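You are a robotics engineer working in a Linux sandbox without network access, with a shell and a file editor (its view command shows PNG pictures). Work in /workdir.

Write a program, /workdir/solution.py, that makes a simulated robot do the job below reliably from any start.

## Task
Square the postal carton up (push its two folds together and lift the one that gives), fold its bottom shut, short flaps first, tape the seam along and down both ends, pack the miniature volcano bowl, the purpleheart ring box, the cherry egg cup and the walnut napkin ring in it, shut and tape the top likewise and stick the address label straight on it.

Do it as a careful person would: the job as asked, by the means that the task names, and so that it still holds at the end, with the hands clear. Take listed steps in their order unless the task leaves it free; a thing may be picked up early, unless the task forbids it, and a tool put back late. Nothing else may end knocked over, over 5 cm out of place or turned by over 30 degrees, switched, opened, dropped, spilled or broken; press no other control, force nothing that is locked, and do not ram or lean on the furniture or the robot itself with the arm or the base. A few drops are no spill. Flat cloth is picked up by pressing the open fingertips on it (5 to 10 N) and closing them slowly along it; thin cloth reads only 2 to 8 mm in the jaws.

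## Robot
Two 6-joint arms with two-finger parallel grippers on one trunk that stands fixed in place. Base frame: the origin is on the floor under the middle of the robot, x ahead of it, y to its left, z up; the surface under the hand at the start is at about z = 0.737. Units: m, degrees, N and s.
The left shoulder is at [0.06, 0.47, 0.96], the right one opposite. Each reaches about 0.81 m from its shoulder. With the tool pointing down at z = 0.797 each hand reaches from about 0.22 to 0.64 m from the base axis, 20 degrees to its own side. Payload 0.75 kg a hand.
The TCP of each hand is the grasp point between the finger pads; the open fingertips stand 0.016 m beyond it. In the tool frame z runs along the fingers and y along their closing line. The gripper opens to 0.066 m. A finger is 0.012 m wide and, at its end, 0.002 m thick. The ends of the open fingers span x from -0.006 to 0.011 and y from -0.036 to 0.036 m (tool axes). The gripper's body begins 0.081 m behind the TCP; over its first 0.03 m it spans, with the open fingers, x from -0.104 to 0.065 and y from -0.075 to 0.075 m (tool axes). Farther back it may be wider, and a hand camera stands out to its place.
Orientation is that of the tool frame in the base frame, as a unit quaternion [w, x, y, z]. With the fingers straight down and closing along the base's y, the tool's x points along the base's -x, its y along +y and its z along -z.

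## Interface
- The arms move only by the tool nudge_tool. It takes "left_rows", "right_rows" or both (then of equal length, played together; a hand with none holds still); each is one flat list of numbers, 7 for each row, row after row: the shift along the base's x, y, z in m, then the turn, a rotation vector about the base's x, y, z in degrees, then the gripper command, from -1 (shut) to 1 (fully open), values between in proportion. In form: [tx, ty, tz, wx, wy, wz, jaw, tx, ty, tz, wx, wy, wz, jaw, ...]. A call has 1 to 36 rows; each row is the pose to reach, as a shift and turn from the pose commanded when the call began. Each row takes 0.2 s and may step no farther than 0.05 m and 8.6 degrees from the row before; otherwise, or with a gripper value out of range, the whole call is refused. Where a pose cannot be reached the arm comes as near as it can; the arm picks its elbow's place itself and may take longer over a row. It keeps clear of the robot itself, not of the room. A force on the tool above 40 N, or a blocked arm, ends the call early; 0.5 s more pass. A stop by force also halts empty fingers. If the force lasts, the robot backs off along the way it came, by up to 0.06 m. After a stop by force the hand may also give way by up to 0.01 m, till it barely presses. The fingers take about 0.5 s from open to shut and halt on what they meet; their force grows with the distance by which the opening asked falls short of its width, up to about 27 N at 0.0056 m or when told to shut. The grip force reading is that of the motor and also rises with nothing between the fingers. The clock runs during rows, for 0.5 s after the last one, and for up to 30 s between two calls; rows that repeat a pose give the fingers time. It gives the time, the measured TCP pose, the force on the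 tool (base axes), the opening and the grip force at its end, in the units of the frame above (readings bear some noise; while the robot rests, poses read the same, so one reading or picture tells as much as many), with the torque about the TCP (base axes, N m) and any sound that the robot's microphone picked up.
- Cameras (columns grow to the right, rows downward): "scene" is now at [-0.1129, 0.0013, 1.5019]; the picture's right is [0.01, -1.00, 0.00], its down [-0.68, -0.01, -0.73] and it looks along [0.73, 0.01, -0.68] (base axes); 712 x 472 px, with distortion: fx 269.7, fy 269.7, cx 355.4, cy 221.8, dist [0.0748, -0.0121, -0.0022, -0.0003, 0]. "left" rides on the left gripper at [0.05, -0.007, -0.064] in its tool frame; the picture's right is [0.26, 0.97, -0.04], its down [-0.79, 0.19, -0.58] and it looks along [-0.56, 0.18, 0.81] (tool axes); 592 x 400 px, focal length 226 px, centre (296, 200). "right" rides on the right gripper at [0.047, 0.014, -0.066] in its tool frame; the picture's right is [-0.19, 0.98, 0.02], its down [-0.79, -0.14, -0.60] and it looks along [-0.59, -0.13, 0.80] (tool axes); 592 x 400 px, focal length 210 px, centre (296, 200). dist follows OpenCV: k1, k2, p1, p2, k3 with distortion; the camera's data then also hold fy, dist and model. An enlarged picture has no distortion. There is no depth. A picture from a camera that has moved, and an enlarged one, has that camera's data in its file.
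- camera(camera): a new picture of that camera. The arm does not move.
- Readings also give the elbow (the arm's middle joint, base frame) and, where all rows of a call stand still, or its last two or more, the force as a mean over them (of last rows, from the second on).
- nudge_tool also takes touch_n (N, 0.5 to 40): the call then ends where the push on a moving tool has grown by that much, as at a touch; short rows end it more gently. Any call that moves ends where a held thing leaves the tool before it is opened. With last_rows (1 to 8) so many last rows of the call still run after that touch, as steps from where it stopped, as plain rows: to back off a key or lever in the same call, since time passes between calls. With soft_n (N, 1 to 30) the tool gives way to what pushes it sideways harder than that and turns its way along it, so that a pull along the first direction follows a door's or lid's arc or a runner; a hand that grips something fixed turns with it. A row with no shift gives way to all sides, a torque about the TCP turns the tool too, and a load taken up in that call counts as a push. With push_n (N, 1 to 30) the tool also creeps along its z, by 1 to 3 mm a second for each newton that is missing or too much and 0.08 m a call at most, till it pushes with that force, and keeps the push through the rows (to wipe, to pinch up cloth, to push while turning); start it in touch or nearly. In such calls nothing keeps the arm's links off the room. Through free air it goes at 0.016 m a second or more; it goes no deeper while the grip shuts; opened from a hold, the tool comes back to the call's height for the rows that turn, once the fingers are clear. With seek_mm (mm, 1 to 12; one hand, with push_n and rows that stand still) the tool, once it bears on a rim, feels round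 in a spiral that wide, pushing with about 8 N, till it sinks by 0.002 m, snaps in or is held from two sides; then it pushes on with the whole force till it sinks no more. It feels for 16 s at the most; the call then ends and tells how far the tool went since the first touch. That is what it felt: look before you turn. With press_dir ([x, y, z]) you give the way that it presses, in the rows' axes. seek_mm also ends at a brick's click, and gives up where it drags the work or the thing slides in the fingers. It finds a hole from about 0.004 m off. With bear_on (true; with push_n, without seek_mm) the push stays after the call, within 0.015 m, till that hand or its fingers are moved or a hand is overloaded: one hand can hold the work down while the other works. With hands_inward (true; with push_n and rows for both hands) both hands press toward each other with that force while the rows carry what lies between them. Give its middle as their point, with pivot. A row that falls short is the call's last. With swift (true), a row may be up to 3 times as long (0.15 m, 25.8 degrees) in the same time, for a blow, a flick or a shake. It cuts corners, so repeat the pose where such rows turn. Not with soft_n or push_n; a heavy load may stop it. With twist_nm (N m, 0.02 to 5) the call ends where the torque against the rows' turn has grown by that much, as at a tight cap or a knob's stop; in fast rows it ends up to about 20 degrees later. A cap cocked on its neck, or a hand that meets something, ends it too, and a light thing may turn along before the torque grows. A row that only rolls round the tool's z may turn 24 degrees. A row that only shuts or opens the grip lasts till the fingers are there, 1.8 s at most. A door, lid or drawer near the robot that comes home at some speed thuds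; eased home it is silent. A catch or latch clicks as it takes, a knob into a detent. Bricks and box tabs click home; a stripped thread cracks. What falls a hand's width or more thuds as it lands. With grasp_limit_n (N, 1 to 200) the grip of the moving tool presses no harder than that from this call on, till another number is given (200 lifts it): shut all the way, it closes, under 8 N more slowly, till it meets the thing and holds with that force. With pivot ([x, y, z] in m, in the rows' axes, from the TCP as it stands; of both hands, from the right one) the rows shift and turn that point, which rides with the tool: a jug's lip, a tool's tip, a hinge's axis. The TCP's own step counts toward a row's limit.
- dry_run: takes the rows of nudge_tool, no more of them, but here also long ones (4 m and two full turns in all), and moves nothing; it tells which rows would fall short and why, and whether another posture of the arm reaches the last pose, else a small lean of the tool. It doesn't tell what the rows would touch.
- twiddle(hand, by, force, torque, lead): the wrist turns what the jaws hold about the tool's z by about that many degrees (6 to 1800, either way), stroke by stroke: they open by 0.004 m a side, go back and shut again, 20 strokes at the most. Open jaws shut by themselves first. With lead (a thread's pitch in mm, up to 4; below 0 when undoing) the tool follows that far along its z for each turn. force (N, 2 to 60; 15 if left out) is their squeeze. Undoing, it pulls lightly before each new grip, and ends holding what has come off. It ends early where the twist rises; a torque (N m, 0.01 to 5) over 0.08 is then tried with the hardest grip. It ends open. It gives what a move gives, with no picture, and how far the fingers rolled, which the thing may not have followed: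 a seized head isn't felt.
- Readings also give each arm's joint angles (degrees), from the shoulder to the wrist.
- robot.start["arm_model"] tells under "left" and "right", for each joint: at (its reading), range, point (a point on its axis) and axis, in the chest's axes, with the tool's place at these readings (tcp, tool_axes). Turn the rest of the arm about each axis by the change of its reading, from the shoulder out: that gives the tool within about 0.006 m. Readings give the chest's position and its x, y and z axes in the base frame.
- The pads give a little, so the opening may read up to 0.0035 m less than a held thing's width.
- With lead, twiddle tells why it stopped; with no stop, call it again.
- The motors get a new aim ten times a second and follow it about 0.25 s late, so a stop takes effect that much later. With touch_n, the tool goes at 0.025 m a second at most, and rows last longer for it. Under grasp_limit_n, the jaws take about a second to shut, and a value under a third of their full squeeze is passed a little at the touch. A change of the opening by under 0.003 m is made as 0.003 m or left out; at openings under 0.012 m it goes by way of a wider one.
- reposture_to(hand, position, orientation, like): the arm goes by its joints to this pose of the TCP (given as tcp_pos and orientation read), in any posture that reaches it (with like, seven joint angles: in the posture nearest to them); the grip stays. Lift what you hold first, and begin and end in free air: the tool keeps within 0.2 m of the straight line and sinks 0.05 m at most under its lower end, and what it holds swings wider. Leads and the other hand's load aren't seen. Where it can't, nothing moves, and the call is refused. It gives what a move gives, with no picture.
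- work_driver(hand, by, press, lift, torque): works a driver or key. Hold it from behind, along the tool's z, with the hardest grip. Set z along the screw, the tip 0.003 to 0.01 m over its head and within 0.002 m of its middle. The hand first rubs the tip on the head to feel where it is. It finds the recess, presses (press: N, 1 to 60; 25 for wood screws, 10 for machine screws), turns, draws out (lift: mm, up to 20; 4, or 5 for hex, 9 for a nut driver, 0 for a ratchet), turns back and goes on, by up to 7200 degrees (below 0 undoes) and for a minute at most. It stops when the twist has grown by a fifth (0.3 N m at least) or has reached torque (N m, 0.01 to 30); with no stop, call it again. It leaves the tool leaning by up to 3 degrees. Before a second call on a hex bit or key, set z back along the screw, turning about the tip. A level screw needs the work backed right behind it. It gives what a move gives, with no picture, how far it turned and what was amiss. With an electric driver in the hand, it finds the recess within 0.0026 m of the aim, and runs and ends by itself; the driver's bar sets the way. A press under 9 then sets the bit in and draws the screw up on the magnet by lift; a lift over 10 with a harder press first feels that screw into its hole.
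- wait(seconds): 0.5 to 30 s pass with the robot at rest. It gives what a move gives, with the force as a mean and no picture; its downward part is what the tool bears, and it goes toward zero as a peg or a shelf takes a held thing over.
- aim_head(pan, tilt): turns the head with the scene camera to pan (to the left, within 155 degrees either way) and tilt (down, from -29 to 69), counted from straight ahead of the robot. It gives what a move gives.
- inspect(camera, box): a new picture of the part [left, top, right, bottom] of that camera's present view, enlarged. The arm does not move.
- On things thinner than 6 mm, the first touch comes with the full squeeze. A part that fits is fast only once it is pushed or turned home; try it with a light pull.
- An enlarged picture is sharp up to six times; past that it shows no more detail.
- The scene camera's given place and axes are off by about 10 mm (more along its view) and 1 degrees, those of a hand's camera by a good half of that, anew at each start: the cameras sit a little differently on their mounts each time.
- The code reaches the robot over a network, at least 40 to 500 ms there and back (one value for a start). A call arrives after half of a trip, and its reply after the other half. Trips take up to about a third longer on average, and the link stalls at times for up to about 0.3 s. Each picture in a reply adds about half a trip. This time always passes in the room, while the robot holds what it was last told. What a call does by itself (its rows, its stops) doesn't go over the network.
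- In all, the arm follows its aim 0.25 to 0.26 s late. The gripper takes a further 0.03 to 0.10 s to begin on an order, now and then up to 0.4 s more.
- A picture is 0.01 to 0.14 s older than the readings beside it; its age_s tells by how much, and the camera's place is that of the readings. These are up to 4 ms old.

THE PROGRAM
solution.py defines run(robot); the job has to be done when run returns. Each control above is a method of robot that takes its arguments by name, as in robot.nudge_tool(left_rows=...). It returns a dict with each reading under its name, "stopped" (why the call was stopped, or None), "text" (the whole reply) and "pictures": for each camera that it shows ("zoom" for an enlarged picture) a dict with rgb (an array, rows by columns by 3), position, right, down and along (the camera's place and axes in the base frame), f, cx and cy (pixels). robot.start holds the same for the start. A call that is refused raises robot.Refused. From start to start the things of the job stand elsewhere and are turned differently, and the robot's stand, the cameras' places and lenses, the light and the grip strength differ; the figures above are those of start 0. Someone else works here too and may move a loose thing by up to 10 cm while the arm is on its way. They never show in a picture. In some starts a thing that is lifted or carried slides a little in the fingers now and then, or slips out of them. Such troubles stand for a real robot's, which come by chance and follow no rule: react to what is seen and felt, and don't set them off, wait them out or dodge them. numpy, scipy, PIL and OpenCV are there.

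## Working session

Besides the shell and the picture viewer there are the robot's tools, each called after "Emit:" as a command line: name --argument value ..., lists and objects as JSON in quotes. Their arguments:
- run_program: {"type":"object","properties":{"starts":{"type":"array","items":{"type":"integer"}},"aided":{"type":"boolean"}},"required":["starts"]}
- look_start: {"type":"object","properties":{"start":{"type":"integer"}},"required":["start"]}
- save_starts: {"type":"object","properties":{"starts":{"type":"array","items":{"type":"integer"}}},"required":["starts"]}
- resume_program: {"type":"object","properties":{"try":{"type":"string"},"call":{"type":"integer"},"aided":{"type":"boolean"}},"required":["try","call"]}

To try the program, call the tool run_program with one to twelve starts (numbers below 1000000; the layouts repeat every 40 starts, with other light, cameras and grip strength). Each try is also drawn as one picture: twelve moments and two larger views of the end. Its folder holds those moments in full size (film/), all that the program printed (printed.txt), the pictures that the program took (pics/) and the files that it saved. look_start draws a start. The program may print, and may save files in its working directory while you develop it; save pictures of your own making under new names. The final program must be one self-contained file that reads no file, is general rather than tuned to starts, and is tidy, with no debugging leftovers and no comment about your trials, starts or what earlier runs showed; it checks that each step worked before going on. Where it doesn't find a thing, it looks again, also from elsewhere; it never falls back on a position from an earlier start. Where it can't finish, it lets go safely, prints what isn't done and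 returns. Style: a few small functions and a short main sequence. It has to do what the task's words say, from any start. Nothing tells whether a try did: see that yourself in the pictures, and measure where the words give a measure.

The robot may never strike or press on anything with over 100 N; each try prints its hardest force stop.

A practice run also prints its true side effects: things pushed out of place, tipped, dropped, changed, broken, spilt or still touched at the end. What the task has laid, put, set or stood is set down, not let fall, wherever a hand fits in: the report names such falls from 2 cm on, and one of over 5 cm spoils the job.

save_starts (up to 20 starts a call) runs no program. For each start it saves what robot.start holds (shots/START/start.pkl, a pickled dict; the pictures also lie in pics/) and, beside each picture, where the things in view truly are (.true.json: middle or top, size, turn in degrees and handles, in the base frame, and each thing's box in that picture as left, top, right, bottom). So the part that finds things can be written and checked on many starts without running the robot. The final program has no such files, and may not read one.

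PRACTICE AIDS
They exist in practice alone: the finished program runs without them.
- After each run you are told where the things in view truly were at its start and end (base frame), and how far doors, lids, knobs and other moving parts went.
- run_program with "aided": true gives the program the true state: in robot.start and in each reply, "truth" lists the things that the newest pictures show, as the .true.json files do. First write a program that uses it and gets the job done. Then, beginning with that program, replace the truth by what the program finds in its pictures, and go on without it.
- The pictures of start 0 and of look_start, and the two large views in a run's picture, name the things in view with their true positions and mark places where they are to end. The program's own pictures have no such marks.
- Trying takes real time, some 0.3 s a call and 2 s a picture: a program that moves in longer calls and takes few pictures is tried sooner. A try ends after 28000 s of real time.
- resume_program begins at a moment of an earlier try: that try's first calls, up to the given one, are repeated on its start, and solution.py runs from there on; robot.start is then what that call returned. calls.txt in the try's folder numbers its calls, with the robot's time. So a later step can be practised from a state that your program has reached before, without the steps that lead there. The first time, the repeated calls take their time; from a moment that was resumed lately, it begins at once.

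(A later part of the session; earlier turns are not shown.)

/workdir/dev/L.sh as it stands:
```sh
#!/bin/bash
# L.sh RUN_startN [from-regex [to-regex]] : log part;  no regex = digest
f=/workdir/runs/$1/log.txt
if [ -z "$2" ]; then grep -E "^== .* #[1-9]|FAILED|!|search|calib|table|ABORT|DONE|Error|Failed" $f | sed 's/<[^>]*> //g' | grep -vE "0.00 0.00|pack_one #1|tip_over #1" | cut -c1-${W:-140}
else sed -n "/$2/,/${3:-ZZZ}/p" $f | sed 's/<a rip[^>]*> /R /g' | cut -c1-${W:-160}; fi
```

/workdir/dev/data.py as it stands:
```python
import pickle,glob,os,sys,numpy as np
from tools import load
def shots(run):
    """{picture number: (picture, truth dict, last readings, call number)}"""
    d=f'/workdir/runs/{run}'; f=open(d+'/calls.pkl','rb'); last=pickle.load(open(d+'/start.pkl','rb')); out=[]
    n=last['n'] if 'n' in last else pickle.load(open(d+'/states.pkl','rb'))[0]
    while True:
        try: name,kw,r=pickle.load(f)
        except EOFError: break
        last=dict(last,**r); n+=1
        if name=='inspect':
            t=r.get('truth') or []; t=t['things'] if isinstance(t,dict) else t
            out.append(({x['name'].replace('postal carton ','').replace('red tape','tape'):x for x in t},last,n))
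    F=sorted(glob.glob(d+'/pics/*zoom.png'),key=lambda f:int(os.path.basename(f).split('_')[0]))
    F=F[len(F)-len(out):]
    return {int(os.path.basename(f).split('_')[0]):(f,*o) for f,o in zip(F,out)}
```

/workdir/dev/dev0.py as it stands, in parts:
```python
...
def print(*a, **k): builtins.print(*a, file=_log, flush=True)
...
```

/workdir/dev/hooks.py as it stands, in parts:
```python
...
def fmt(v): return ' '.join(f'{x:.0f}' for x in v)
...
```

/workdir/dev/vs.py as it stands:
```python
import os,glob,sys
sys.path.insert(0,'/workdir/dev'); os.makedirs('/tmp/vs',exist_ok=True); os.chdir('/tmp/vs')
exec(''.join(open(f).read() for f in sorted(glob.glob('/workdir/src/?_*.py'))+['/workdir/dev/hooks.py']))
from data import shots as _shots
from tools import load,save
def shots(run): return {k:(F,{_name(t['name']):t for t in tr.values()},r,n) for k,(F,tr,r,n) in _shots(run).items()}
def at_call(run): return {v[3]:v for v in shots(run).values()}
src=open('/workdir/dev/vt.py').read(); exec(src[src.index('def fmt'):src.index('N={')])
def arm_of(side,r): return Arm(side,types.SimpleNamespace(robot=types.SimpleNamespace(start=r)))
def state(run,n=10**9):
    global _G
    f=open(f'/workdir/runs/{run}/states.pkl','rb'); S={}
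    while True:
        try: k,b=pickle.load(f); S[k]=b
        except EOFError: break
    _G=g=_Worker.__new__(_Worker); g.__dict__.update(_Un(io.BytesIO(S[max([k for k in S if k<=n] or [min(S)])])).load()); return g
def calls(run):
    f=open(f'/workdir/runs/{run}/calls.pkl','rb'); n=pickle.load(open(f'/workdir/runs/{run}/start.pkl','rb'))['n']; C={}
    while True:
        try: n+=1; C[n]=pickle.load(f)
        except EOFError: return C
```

View /workdir/pics/m.png

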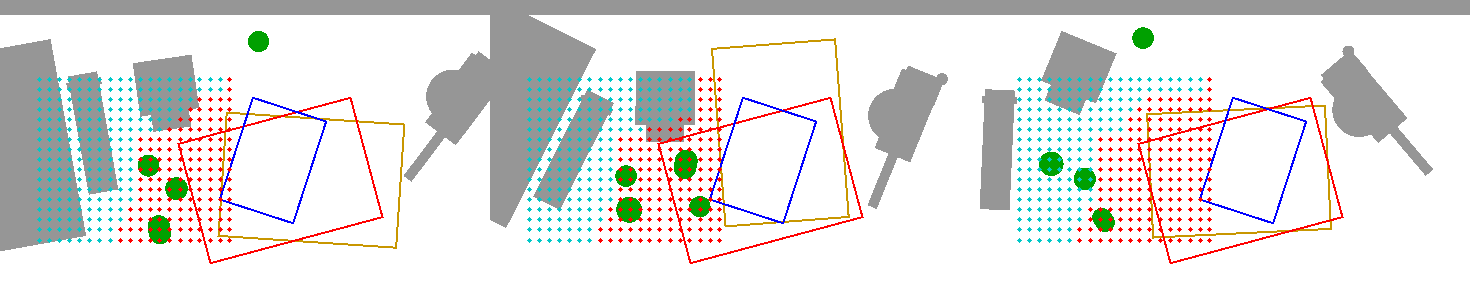

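```bash
cd /workdir/dev && W=150 ./L.sh 086_start25 " over:" "== 2"; W=150 ./L.sh 086_start10 " over:" "== 2"; python3 - <<'EOF'
from vs import *
C=calls('083_start15')
for n in range(414,429):
    r=C[n][2]
    if C[n][0]=='nudge_tool': print(n,fmt(np.array(r['left_tcp_pos'])*1000),'|',fmt(r['left_contact_force']),'|',fmt(r['right_contact_force']))
EOF
```

```text
  168 over: 349 -3 750 yaw -78 tilt 0 a 135  | l 1 -1 1 F 4 -3 -1 g 66 | r 2 -5 -4 F -2 -8 10 g 44
  172 carton 0.48 347 3 -77 92 0 -0 0 0 | e ? yaw -77 tilt 0 a -1 
== 1 stand #0 call 172 t 315 cpu 28
  stand ease 1.0
  174 carton 0.39 347 3 -77 92 0 -0 0 0 | e -2 2 yaw -77 tilt 0 a 92 
  178 pinch: 348 -2 751 yaw -77 tilt 2 a 92 bb-9 | r 4 -2 -1 F -0 3 -2 g 3
  180 hang: 460 -78 875 yaw 162 tilt 84 a 77 bb-6 | r 1 -3 0 F 1 0 3 g 2
  184 carton 0.50 423 -137 -18 104 -0 -0 -4 0 | e ? yaw 161 tilt 90 a -1 bb-4
== 2 fold_short_flaps #0 call 184 t 339 cpu 30
  152 over: 369 -189 749 yaw -86 tilt 0 a 135  | l 1 -0 1 F 3 -4 -1 g 66 | r 8 -8 17 F -4 -11 32 g 44
  156 carton 0.40 371 -183 -87 93 0 0 -0 -0 | e 3 2 yaw -87 tilt 0 a 92 
== 1 stand #0 call 156 t 321 cpu 26
  stand ease 1.0
  search carton 0.32 0.52
  161 carton 0.40 371 -183 -87 93 0 -0 0 -0 | e 3 2 yaw -87 tilt 0 a 92 
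  166 pinch: 369 -187 749 yaw -87 tilt 1 a 92 bb-9 | r 1 -0 -3 F 1 1 -2 g 3
  168 hang: 422 -58 874 yaw 162 tilt 87 a 89 bb-3 | r 1 -1 -2 F 2 0 3 g 2
  172 carton 0.37 403 -127 -18 91 -1 -1 4 1 | e 4 3 yaw 162 tilt 90 a 89 
== 2 fold_short_flaps #0 call 172 t 361 cpu 31
414 292 26 796 | -2 -1 14 | 2 0 1
415 290 22 795 | -3 -4 17 | 0 0 1
416 289 21 794 | -3 -5 17 | 2 1 2
417 288 19 792 | -1 0 8 | 1 0 2
418 293 33 773 | -2 4 7 | 0 -1 3
419 293 33 773 | -4 6 12 | 1 -0 2
420 293 33 773 | -5 11 18 | 1 -0 2
421 293 33 773 | -8 14 24 | 1 1 2
422 293 33 773 | -9 15 24 | 2 -0 2
423 293 33 773 | -8 14 24 | 0 -0 2
424 293 33 773 | -9 16 23 | -2 -0 2
425 293 33 773 | -7 14 24 | -1 -2 6
426 293 33 773 | -7 13 23 | -4 -3 12
427 295 31 774 | 2 -3 -1 | -0 1 0
```

```bash
cd /workdir && wc -l src/*
```

```text
  241 src/a_core.py
  123 src/b_plan.py
  141 src/c_vision.py
  250 src/d_things.py
  116 src/e_items.py
  291 src/f_carton.py
  222 src/g_tape.py
   88 src/h_label.py
   66 src/i_job.py
 1538 total
```

```bash
cd /workdir && cat src/a_core.py src/b_plan.py
```

```text
"""Square a postal carton up, shut and tape its bottom, pack it, shut and tape its top, and label it."""
import re
from collections import namedtuple
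from contextlib import suppress
from functools import partial
from itertools import islice, product, takewhile

import cv2
import numpy as np
from numpy.linalg import norm
from scipy.optimize import least_squares
from scipy.spatial import ConvexHull
from scipy.spatial.transform import Rotation as Rot

X, Y, Z = np.eye(3)
SIDE = {"left": 1.0, "right": -1.0}


class Failed(Exception):
    """A step of the job could not be done."""


def unit(v):
    v = np.asarray(v, float)
    return v / norm(v)


def turn(axis, degrees):
    return Rot.from_rotvec(unit(axis) * np.radians(degrees)).as_matrix()


def rotvec(R):
    return np.degrees(Rot.from_matrix(R).as_rotvec())


def tool_axes(along, camera_side):
    """Tool orientation with the fingers along one vector and the camera toward the other."""
    z = unit(along)
    x = unit(camera_side - z * (z @ camera_side))
    return np.column_stack([x, np.cross(z, x), z])


DOWN = tool_axes(-Z, -X)
UPPER, FORE, HAND, KINK = 0.306, 0.300, 0.200, 11.3


def joints(side, p, R):
    """Joint angles that put the TCP at this pose, or None if it is out of reach."""
    w = p - HAND * R[:, 2] - np.array([0.06, 0.47 * SIDE[side], 0.96])
    r, d = np.hypot(w[0], w[1]), norm(w)
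    if d > UPPER + FORE - 1e-3:
        return None
    yaw = np.degrees(np.arctan2(w[1], w[0]))
    bend = np.degrees(np.arccos((d * d - UPPER ** 2 - FORE ** 2) / (2 * UPPER * FORE)))
    lean = np.degrees(np.arctan2(r, w[2]) - np.arccos((d * d + UPPER ** 2 - FORE ** 2) / (2 * UPPER * d)))
    F = turn(Z, yaw) @ turn(Y, lean + bend - 90)
    M = F.T @ R @ np.array([[0, 0, -1], [0, 1, 0], [1, 0, 0.]])
    a, b, c = Rot.from_matrix(M).as_euler("XYX", degrees=True)
    s = -SIDE[side]
    return np.array([s * yaw, lean - KINK, 0, bend + KINK, s * a, b, s * c])


def tool_pose(side, q):
    """Pose of the TCP at these joint angles."""
    s = -SIDE[side]
    upper = turn(Z, s * q[0]) @ turn(Y, q[1] + KINK)
    fore = upper @ turn(Y, q[3] - KINK - 90)
    R = fore @ Rot.from_euler("XYX", [s * q[4], q[5], s * q[6]], degrees=True).as_matrix() @ np.array([[0, 0, 1], [0, 1, 0], [-1, 0, 0.]])
    return np.array([0.06, 0.47 * SIDE[side], 0.96]) + UPPER * upper[:, 2] + FORE * fore[:, 0] + HAND * R[:, 2], R


LOW = np.array([-175, -104, -999, 2, -175, -105, -175.])
HIGH = np.array([175, 70, 999, 178, 175, 126, 175.])
STIFFNESS = np.array([72, 210, 1, 210, 65, 100, 7.])
SAG = np.array([0, 2.2, 0, 2.0, 4.0, 2.0, 0])
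FRICTION = np.array([0.25, 0.03, 0, 0.38, 0.2, 0.1, 0.35])
LOAD_FRICTION = np.array([0, 1.15, 0, 0.3, 0.5, 0.3, 0])
OPEN, SHUT, NO_PUSH = 1.0, -1.0, np.zeros(3)
Pose = namedtuple("Pose", "p R jaw push", defaults=(None, None, None, NO_PUSH))
Tool = namedtuple("Tool", "tip centre weight")
FINGERS = Tool(0.016 * Z, 0 * Z, 0.0)


def tip_at(point, R, jaw=None, push=NO_PUSH):
    """The pose that puts the fingertips at a point, pushing with a force."""
    return Pose(point - 0.016 * R[:, 2], R, jaw, push)


def margin(q):
    """Degrees left to the nearest joint limit."""
    return -99.0 if q is None else float(min((q - LOW).min(), (HIGH - q).min()))


def blend(R0, R1, t):
    return Rot.from_rotvec(np.radians(rotvec(R1 @ R0.T)) * t).as_matrix() @ R0


def strides(a, b, step, swing):
    """How many rows it takes from one pose to another."""
    return max(1, int(np.ceil(max(norm(b.p - a.p) / step, norm(rotvec(b.R @ a.R.T)) / swing, norm(b.push - a.push) / 3))))


def between(a, b, count):
    return [Pose(a.p + (b.p - a.p) * t, blend(a.R, b.R, t), b.jaw, a.push + (b.push - a.push) * t)
            for t in np.arange(1, count + 1) / count]


class Arm:
    """One arm: where its hand is, the pose wanted of it, and the pose commanded to get there."""
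    tool, error = FINGERS, np.zeros(10)

    def __init__(self, side, rig):
        self.side, self.rig, self.trim = side, rig, np.zeros((2, 7))
        self.read(rig.robot.start)
        self.rest(OPEN)

    def move(self, *poses, **options):
        self.rig.move(*({self: pose} for pose in poses), **options)

    def swing(self, pose):
        self.rig.swing(**{self.side: pose})

    def pose(self, q):
        """The true pose at these joint readings. The arm's error is an offset for each joint and a shift of its shoulder."""
        p, R = tool_pose(self.side, q + self.error[:7])
        return Pose(p + self.error[7:], R)

    def angles(self, pose):
        q = joints(self.side, pose.p - self.error[7:], pose.R)
        return None if q is None else q - self.error[:7]

    def read(self, reply):
        s = self.side
        if s + "_tcp_pos" in reply:
            p, self.q, self.force = (np.array(reply[s + key], float) for key in ("_tcp_pos", "_joint angles", "_contact_force"))
            self.told, self.gap = Pose(p, Rot.from_quat(np.roll(reply[s + "_orientation"], -1)).as_matrix()), reply[s + "_finger_gap"]
            true, (p, R) = self.pose(self.q), tool_pose(s, self.q)
            self.p, self.R = self.told.p + true.p - p, true.R @ R.T @ self.told.R
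            self.tip = self.p + 0.016 * self.R[:, 2]

    def command(self, pose):
        """The pose to command next so that the soft, sticky joints come to rest at the wanted one."""
        q = self.angles(pose)
        if q is None:
            return pose
        nudged = [self.pose(q + 0.01 * e) for e in np.eye(7)]
        tip, mass, load = (np.degrees([n.p - pose.p + (n.R - pose.R) @ point for n in nudged]) / 0.01
                           for point in (self.tool.tip, -0.11 * Z, self.tool.centre))
        strain = np.degrees((tip @ pose.push + load[:, 2] * self.tool.weight) / STIFFNESS)
        self.way, self.last = np.clip(self.way + (q + 0.2 * strain - self.last) / 0.15, -1, 1), q + 0.2 * strain
        q = q + strain + SAG * mass[:, 2] + (FRICTION + LOAD_FRICTION * np.abs(mass[:, 2])) * self.way
        return Pose(*tool_pose(self.side, np.clip(q + (self.trim * self.shares()).sum(0), LOW + 0.3, HIGH - 0.3)), pose.jaw)

    def shares(self):
        return np.array([1 + self.way, 1 - self.way]) / 2

    def rest(self, jaw):
        """Aim at the pose that the arm is in."""
        self.goal, self.way, self.last = Pose(self.p, self.R, jaw), np.zeros(7), self.angles(self)
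        self.last = self.q if self.last is None else self.last
        self.sent = self.command(self.goal)

    def learn(self):
        """After a move in free air, what is missing corrects later moves, mostly those the same way."""
        wanted, got = self.angles(self.goal), self.angles(self)
        if wanted is not None and got is not None and abs(got[5]) > 12:
            self.trim = np.clip(self.trim + np.clip(wanted - got, -1, 1) * (0.25 + 0.5 * self.shares()), -2.5, 2.5)


class Rig:
    """The robot with its two arms."""

    def __init__(self, robot):
        self.robot = robot
        self.left, self.right = self.arms = Arm("left", self), Arm("right", self)

    def call(self, name, **arguments):
        reply = getattr(self.robot, name)(**arguments)
        self.left.read(reply)
        self.right.read(reply)
        return reply

    def move(self, *stops, step=0.03, swing=7.0, hold=0, free=False, **options):
        """Straight lines through stops, each a pose for both hands or a dict with that of one."""
        rows = {}
        for stop in stops:
            stop = stop if isinstance(stop, dict) else dict(zip(self.arms, stop))
            count = max(strides(rows.setdefault(arm, [arm.goal])[-1], pose, step, swing) for arm, pose in stop.items())
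            for arm, pose in stop.items():
                rows[arm] += between(rows[arm][-1], pose, count)
        self.play({arm: r[1:] + r[-1:] * hold for arm, r in rows.items()}, free, options)

    def swing(self, left=None, right=None):
        """Through free air joint by joint, over whatever is in the way."""
        ways = {arm: free_way(arm, pose, self.solids()) for arm, pose in zip(self.arms, (left, right))
                if pose and (strides(pose, arm.goal, 0.001, 1) > 1 or pose.jaw not in (None, arm.goal.jaw))}
        if ways:
            count = max(map(len, ways.values()))
            self.play({arm: way + way[-1:] * (count - len(way)) for arm, way in ways.items()}, True, {})

    def play(self, poses, free, options):
        rows = {arm: [(arm.goal, arm.sent)] for arm in poses}
        commands = {arm: [arm.command(pose) for pose in poses[arm]] for arm in poses}
        for i in range(len(next(iter(poses.values())))):
            count = max(strides(rows[arm][-1][1], commands[arm][i], 0.049, 8.4) for arm in poses)
            for arm in poses:
                rows[arm] += [(poses[arm][i], c) for c in between(rows[arm][-1][1], commands[arm][i], count)]
        rows = {arm: r[1:] for arm, r in rows.items()}
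        while all(rows.values()):
            count = min(len(list(takewhile(lambda row: norm(rotvec(row[1].R @ arm.sent.R.T)) < 140, r[:36])))
                        for arm, r in rows.items())
            reply = self.call("nudge_tool", **options, **{
                arm.side + "_rows": [float(v) for _, c in r[:count] for v in (*(c.p - arm.sent.p), *rotvec(c.R @ arm.sent.R.T), c.jaw)]
                for arm, r in rows.items()})
            slip = re.search(r"stopped in row (\d+).*left the tool", reply["text"])
            count = min(count, int(slip[1])) if slip else count
            for arm, r in rows.items():
                arm.goal, arm.sent = r[count - 1]
                rows[arm] = r[count:]
            if reply["stopped"] or "out of reach" in reply["text"]:
                for arm in rows:
                    self.stay(arm)
                if not slip or any(arm.goal.jaw == SHUT and arm.gap < 0.001 for arm in rows):
                    raise Failed("a thing slipped from the hand" if slip else "a move was cut short")
                return self.play({arm: [pose for pose, _ in r] for arm, r in rows.items()}, False, options)
        for arm in rows if free else ():
            if norm(arm.p - poses[arm][-1].p) > 0.022:
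                log('  !! resync', arm.side, fmt(1000 * (arm.p - arm.goal.p)))  # dbg
                self.stay(arm)
                arm.move(poses[arm][-1])
            arm.learn()

    def stay(self, arm):
        """After a move that was cut short, aim at the pose that the arm has got to."""
        arm.rest(arm.goal.jaw)
        c = arm.sent
        try:
            self.call("reposture_to", hand=arm.side, position=c.p.tolist(), like=arm.q.tolist(),
                      orientation=np.roll(Rot.from_matrix(c.R).as_quat(), 1).tolist())
        except self.robot.Refused:
            arm.sent = arm.told._replace(jaw=c.jaw)


Solid = namedtuple("Solid", "centre along half round top")
PLATFORM = Solid(np.zeros(3), X, (0.165, 0.7), 0.0, 0.835)
TABLE = Solid(np.zeros(3), X, (2, 2), 0.0, 0.75)
TABLE_BACK = Solid(np.array([0.89, 0, 0]), X, (0.2, 1), 0.0, 1.01)
FINGER = np.array([(x * s, y, z, r) for s in (1, -1) for x, y, z, r in (
    (4, 1, 14, 2), (7, 4, 0, 4.5), (9, 7, -15, 7.5), (11, 12, -35, 12), (13, 12, -58, 13))]) / 1000
BODY = np.array([(0, y, z, 18) for y in range(-60, 61, 30) for z in (-89, -118)] + [
    (0, 0, -150, 35), (0, 0, -195, 38), (-42, 0, -125, 18), (-88, 0, -120, 26), (52, 0, -78, 12)]) / 1000


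def heading(degrees):
    return turn(Z, degrees) @ X


def bearing(v):
    return np.degrees(np.arctan2(v[1], v[0]))


def slope(u, degrees):
    """The direction that rises from a level one by so many degrees."""
    return np.cos(np.radians(degrees)) * u + np.sin(np.radians(degrees)) * Z


def axes(along):
    """Level axes: along, to its left, and up."""
    return np.array([[along[0], -along[1], 0], [along[1], along[0], 0], [0, 0, 1]])


def balls(pose):
    """The hand as a set of balls: their centres and radii."""
    finger = FINGER + [0, (pose.jaw + 1) * 0.0165, 0, 0]
    both = np.vstack([finger, finger * [1, -1, 1, 1], BODY])
    return pose.p + both[:, :3] @ pose.R.T, both[:, 3]


def distance(points, solid):
    """How far points are from an upright block with rounded corners."""
    d = np.abs((points - solid.centre) @ axes(solid.along))[..., :2] - solid.half
    side = norm(np.maximum(d, 0), axis=-1) + np.minimum(d.max(-1), 0) - solid.round
    over = points[..., 2] - solid.top
    return np.hypot(np.maximum(side, 0), np.maximum(over, 0)) + np.minimum(np.maximum(side, over), 0)


def clearance(pose, solids):
    centres, radii = balls(pose)
    return min((distance(centres, solid) - radii).min() for solid in [PLATFORM, *solids])


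def ease(arm, poses, solids=()):
    """Above 0 if the arm reaches these poses and touches nothing; 1 with room to spare."""
    worst = 1.0
    for pose in poses:
        q = arm.angles(pose)
        if margin(q) < 0:
            return -9.0
        worst = min(worst, margin(q) / 10, (q[5] - 15) / 12, (165 - abs(q[4])) / 15, clearance(pose, solids) / 0.015)
    return worst


def shifted(pose, by):
    return pose._replace(p=pose.p + by)


def above(pose, height=0.08):
    return shifted(pose, height * Z)._replace(push=NO_PUSH)


def moved(pose, R, about, to):
    """A pose that rides on a thing which turns about a point and takes that point to another."""
    return pose._replace(p=to + R @ (pose.p - about), R=R @ pose.R, push=R @ pose.push)


def finger_at(point, R, side, push=NO_PUSH, gap=0.066):
    """The pose that puts the tip of one open finger, that toward a side, at a point."""
    return tip_at(point - gap / 2 * R[:, 1] * np.sign(R[:, 1] @ side), R, gap / 0.033 - 1, push)


def gap(a, b):
    """The level gap from the outline of one block to another block."""
    edge = np.linspace(-1, 1, 13)
    outline = np.array([(*p, 0) for t in edge for s in (-1, 1) for p in ((t, s), (s, t))]) * [*a.half, 0]
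    return distance(a.centre + outline @ axes(a.along).T, b._replace(top=9)).min() - a.round


def bounds(parts, yaw):
    """The upright block around some parts."""
    points = corners(parts) @ turn(Z, yaw)
    low, high = points.min(0), points.max(0)
    half = (high - low)[:2] / 2
    radius = half.min() if parts[0].shape[1] > 4 else 0.0
    return Solid(turn(Z, yaw) @ (*low[:2] + half, low[2]), heading(yaw), half - radius, radius, high[2])


def free_way(arm, pose, solids):
    """The rows that take an arm to a pose by its joints, with the shoulder raised as far as the room asks."""
    q, jaw, solids = arm.angles(pose), arm.goal.jaw if pose.jaw is None else pose.jaw, [TABLE, *solids]
    if margin(q) < 0:
        raise Failed(f"a place is out of the {arm.side} arm's reach")

    def leg(a, b):
        poses = [arm.pose(angles) for angles in np.linspace(a, b, 9)]
        count = max(strides(*pair, 0.04 / 8, 7.5 / 8) for pair in zip(poses, poses[1:]))
        return [arm.pose(angles)._replace(jaw=jaw) for angles in np.linspace(a, b, count + 1)[1:]]
    ends, ways = [(end.p, clearance(end, solids)) for end in (arm.goal, pose._replace(jaw=jaw))], []
    for lifts in sorted(product((0, 7, 15, 25), repeat=2), key=sum):
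        stops = [arm.q, *(np.array([arm.q, q]) - np.outer(lifts, np.eye(7)[1])), q]
        way = [row for a, b in zip(stops, stops[1:]) if norm(a - b) > 0 for row in leg(a, b)] or [pose._replace(jaw=jaw)]
        lack = max(min(0.035, *(room + 0.15 * norm(row.p - p) for p, room in ends)) - clearance(row, solids) for row in way)
        if lack < 0.004:
            return way
        ways.append((lack + sum(lifts) / 5000, way))
    log('  !! tight swing', arm.side, round(1000 * min(w[0] for w in ways)))  # dbg
    return min(ways, key=lambda way: way[0])[1]


def feel_down(arm, depth=0.02):
    """Lower a hand bit by bit until it bears on something; gives how far it went."""
    before, start = arm.force[2], arm.goal.p[2]
    while arm.force[2] < max(before, 0) + 5 and arm.goal.p[2] > start - depth:
        arm.move(shifted(arm.goal, -0.0025 * Z))
    return start - arm.goal.p[2]
```

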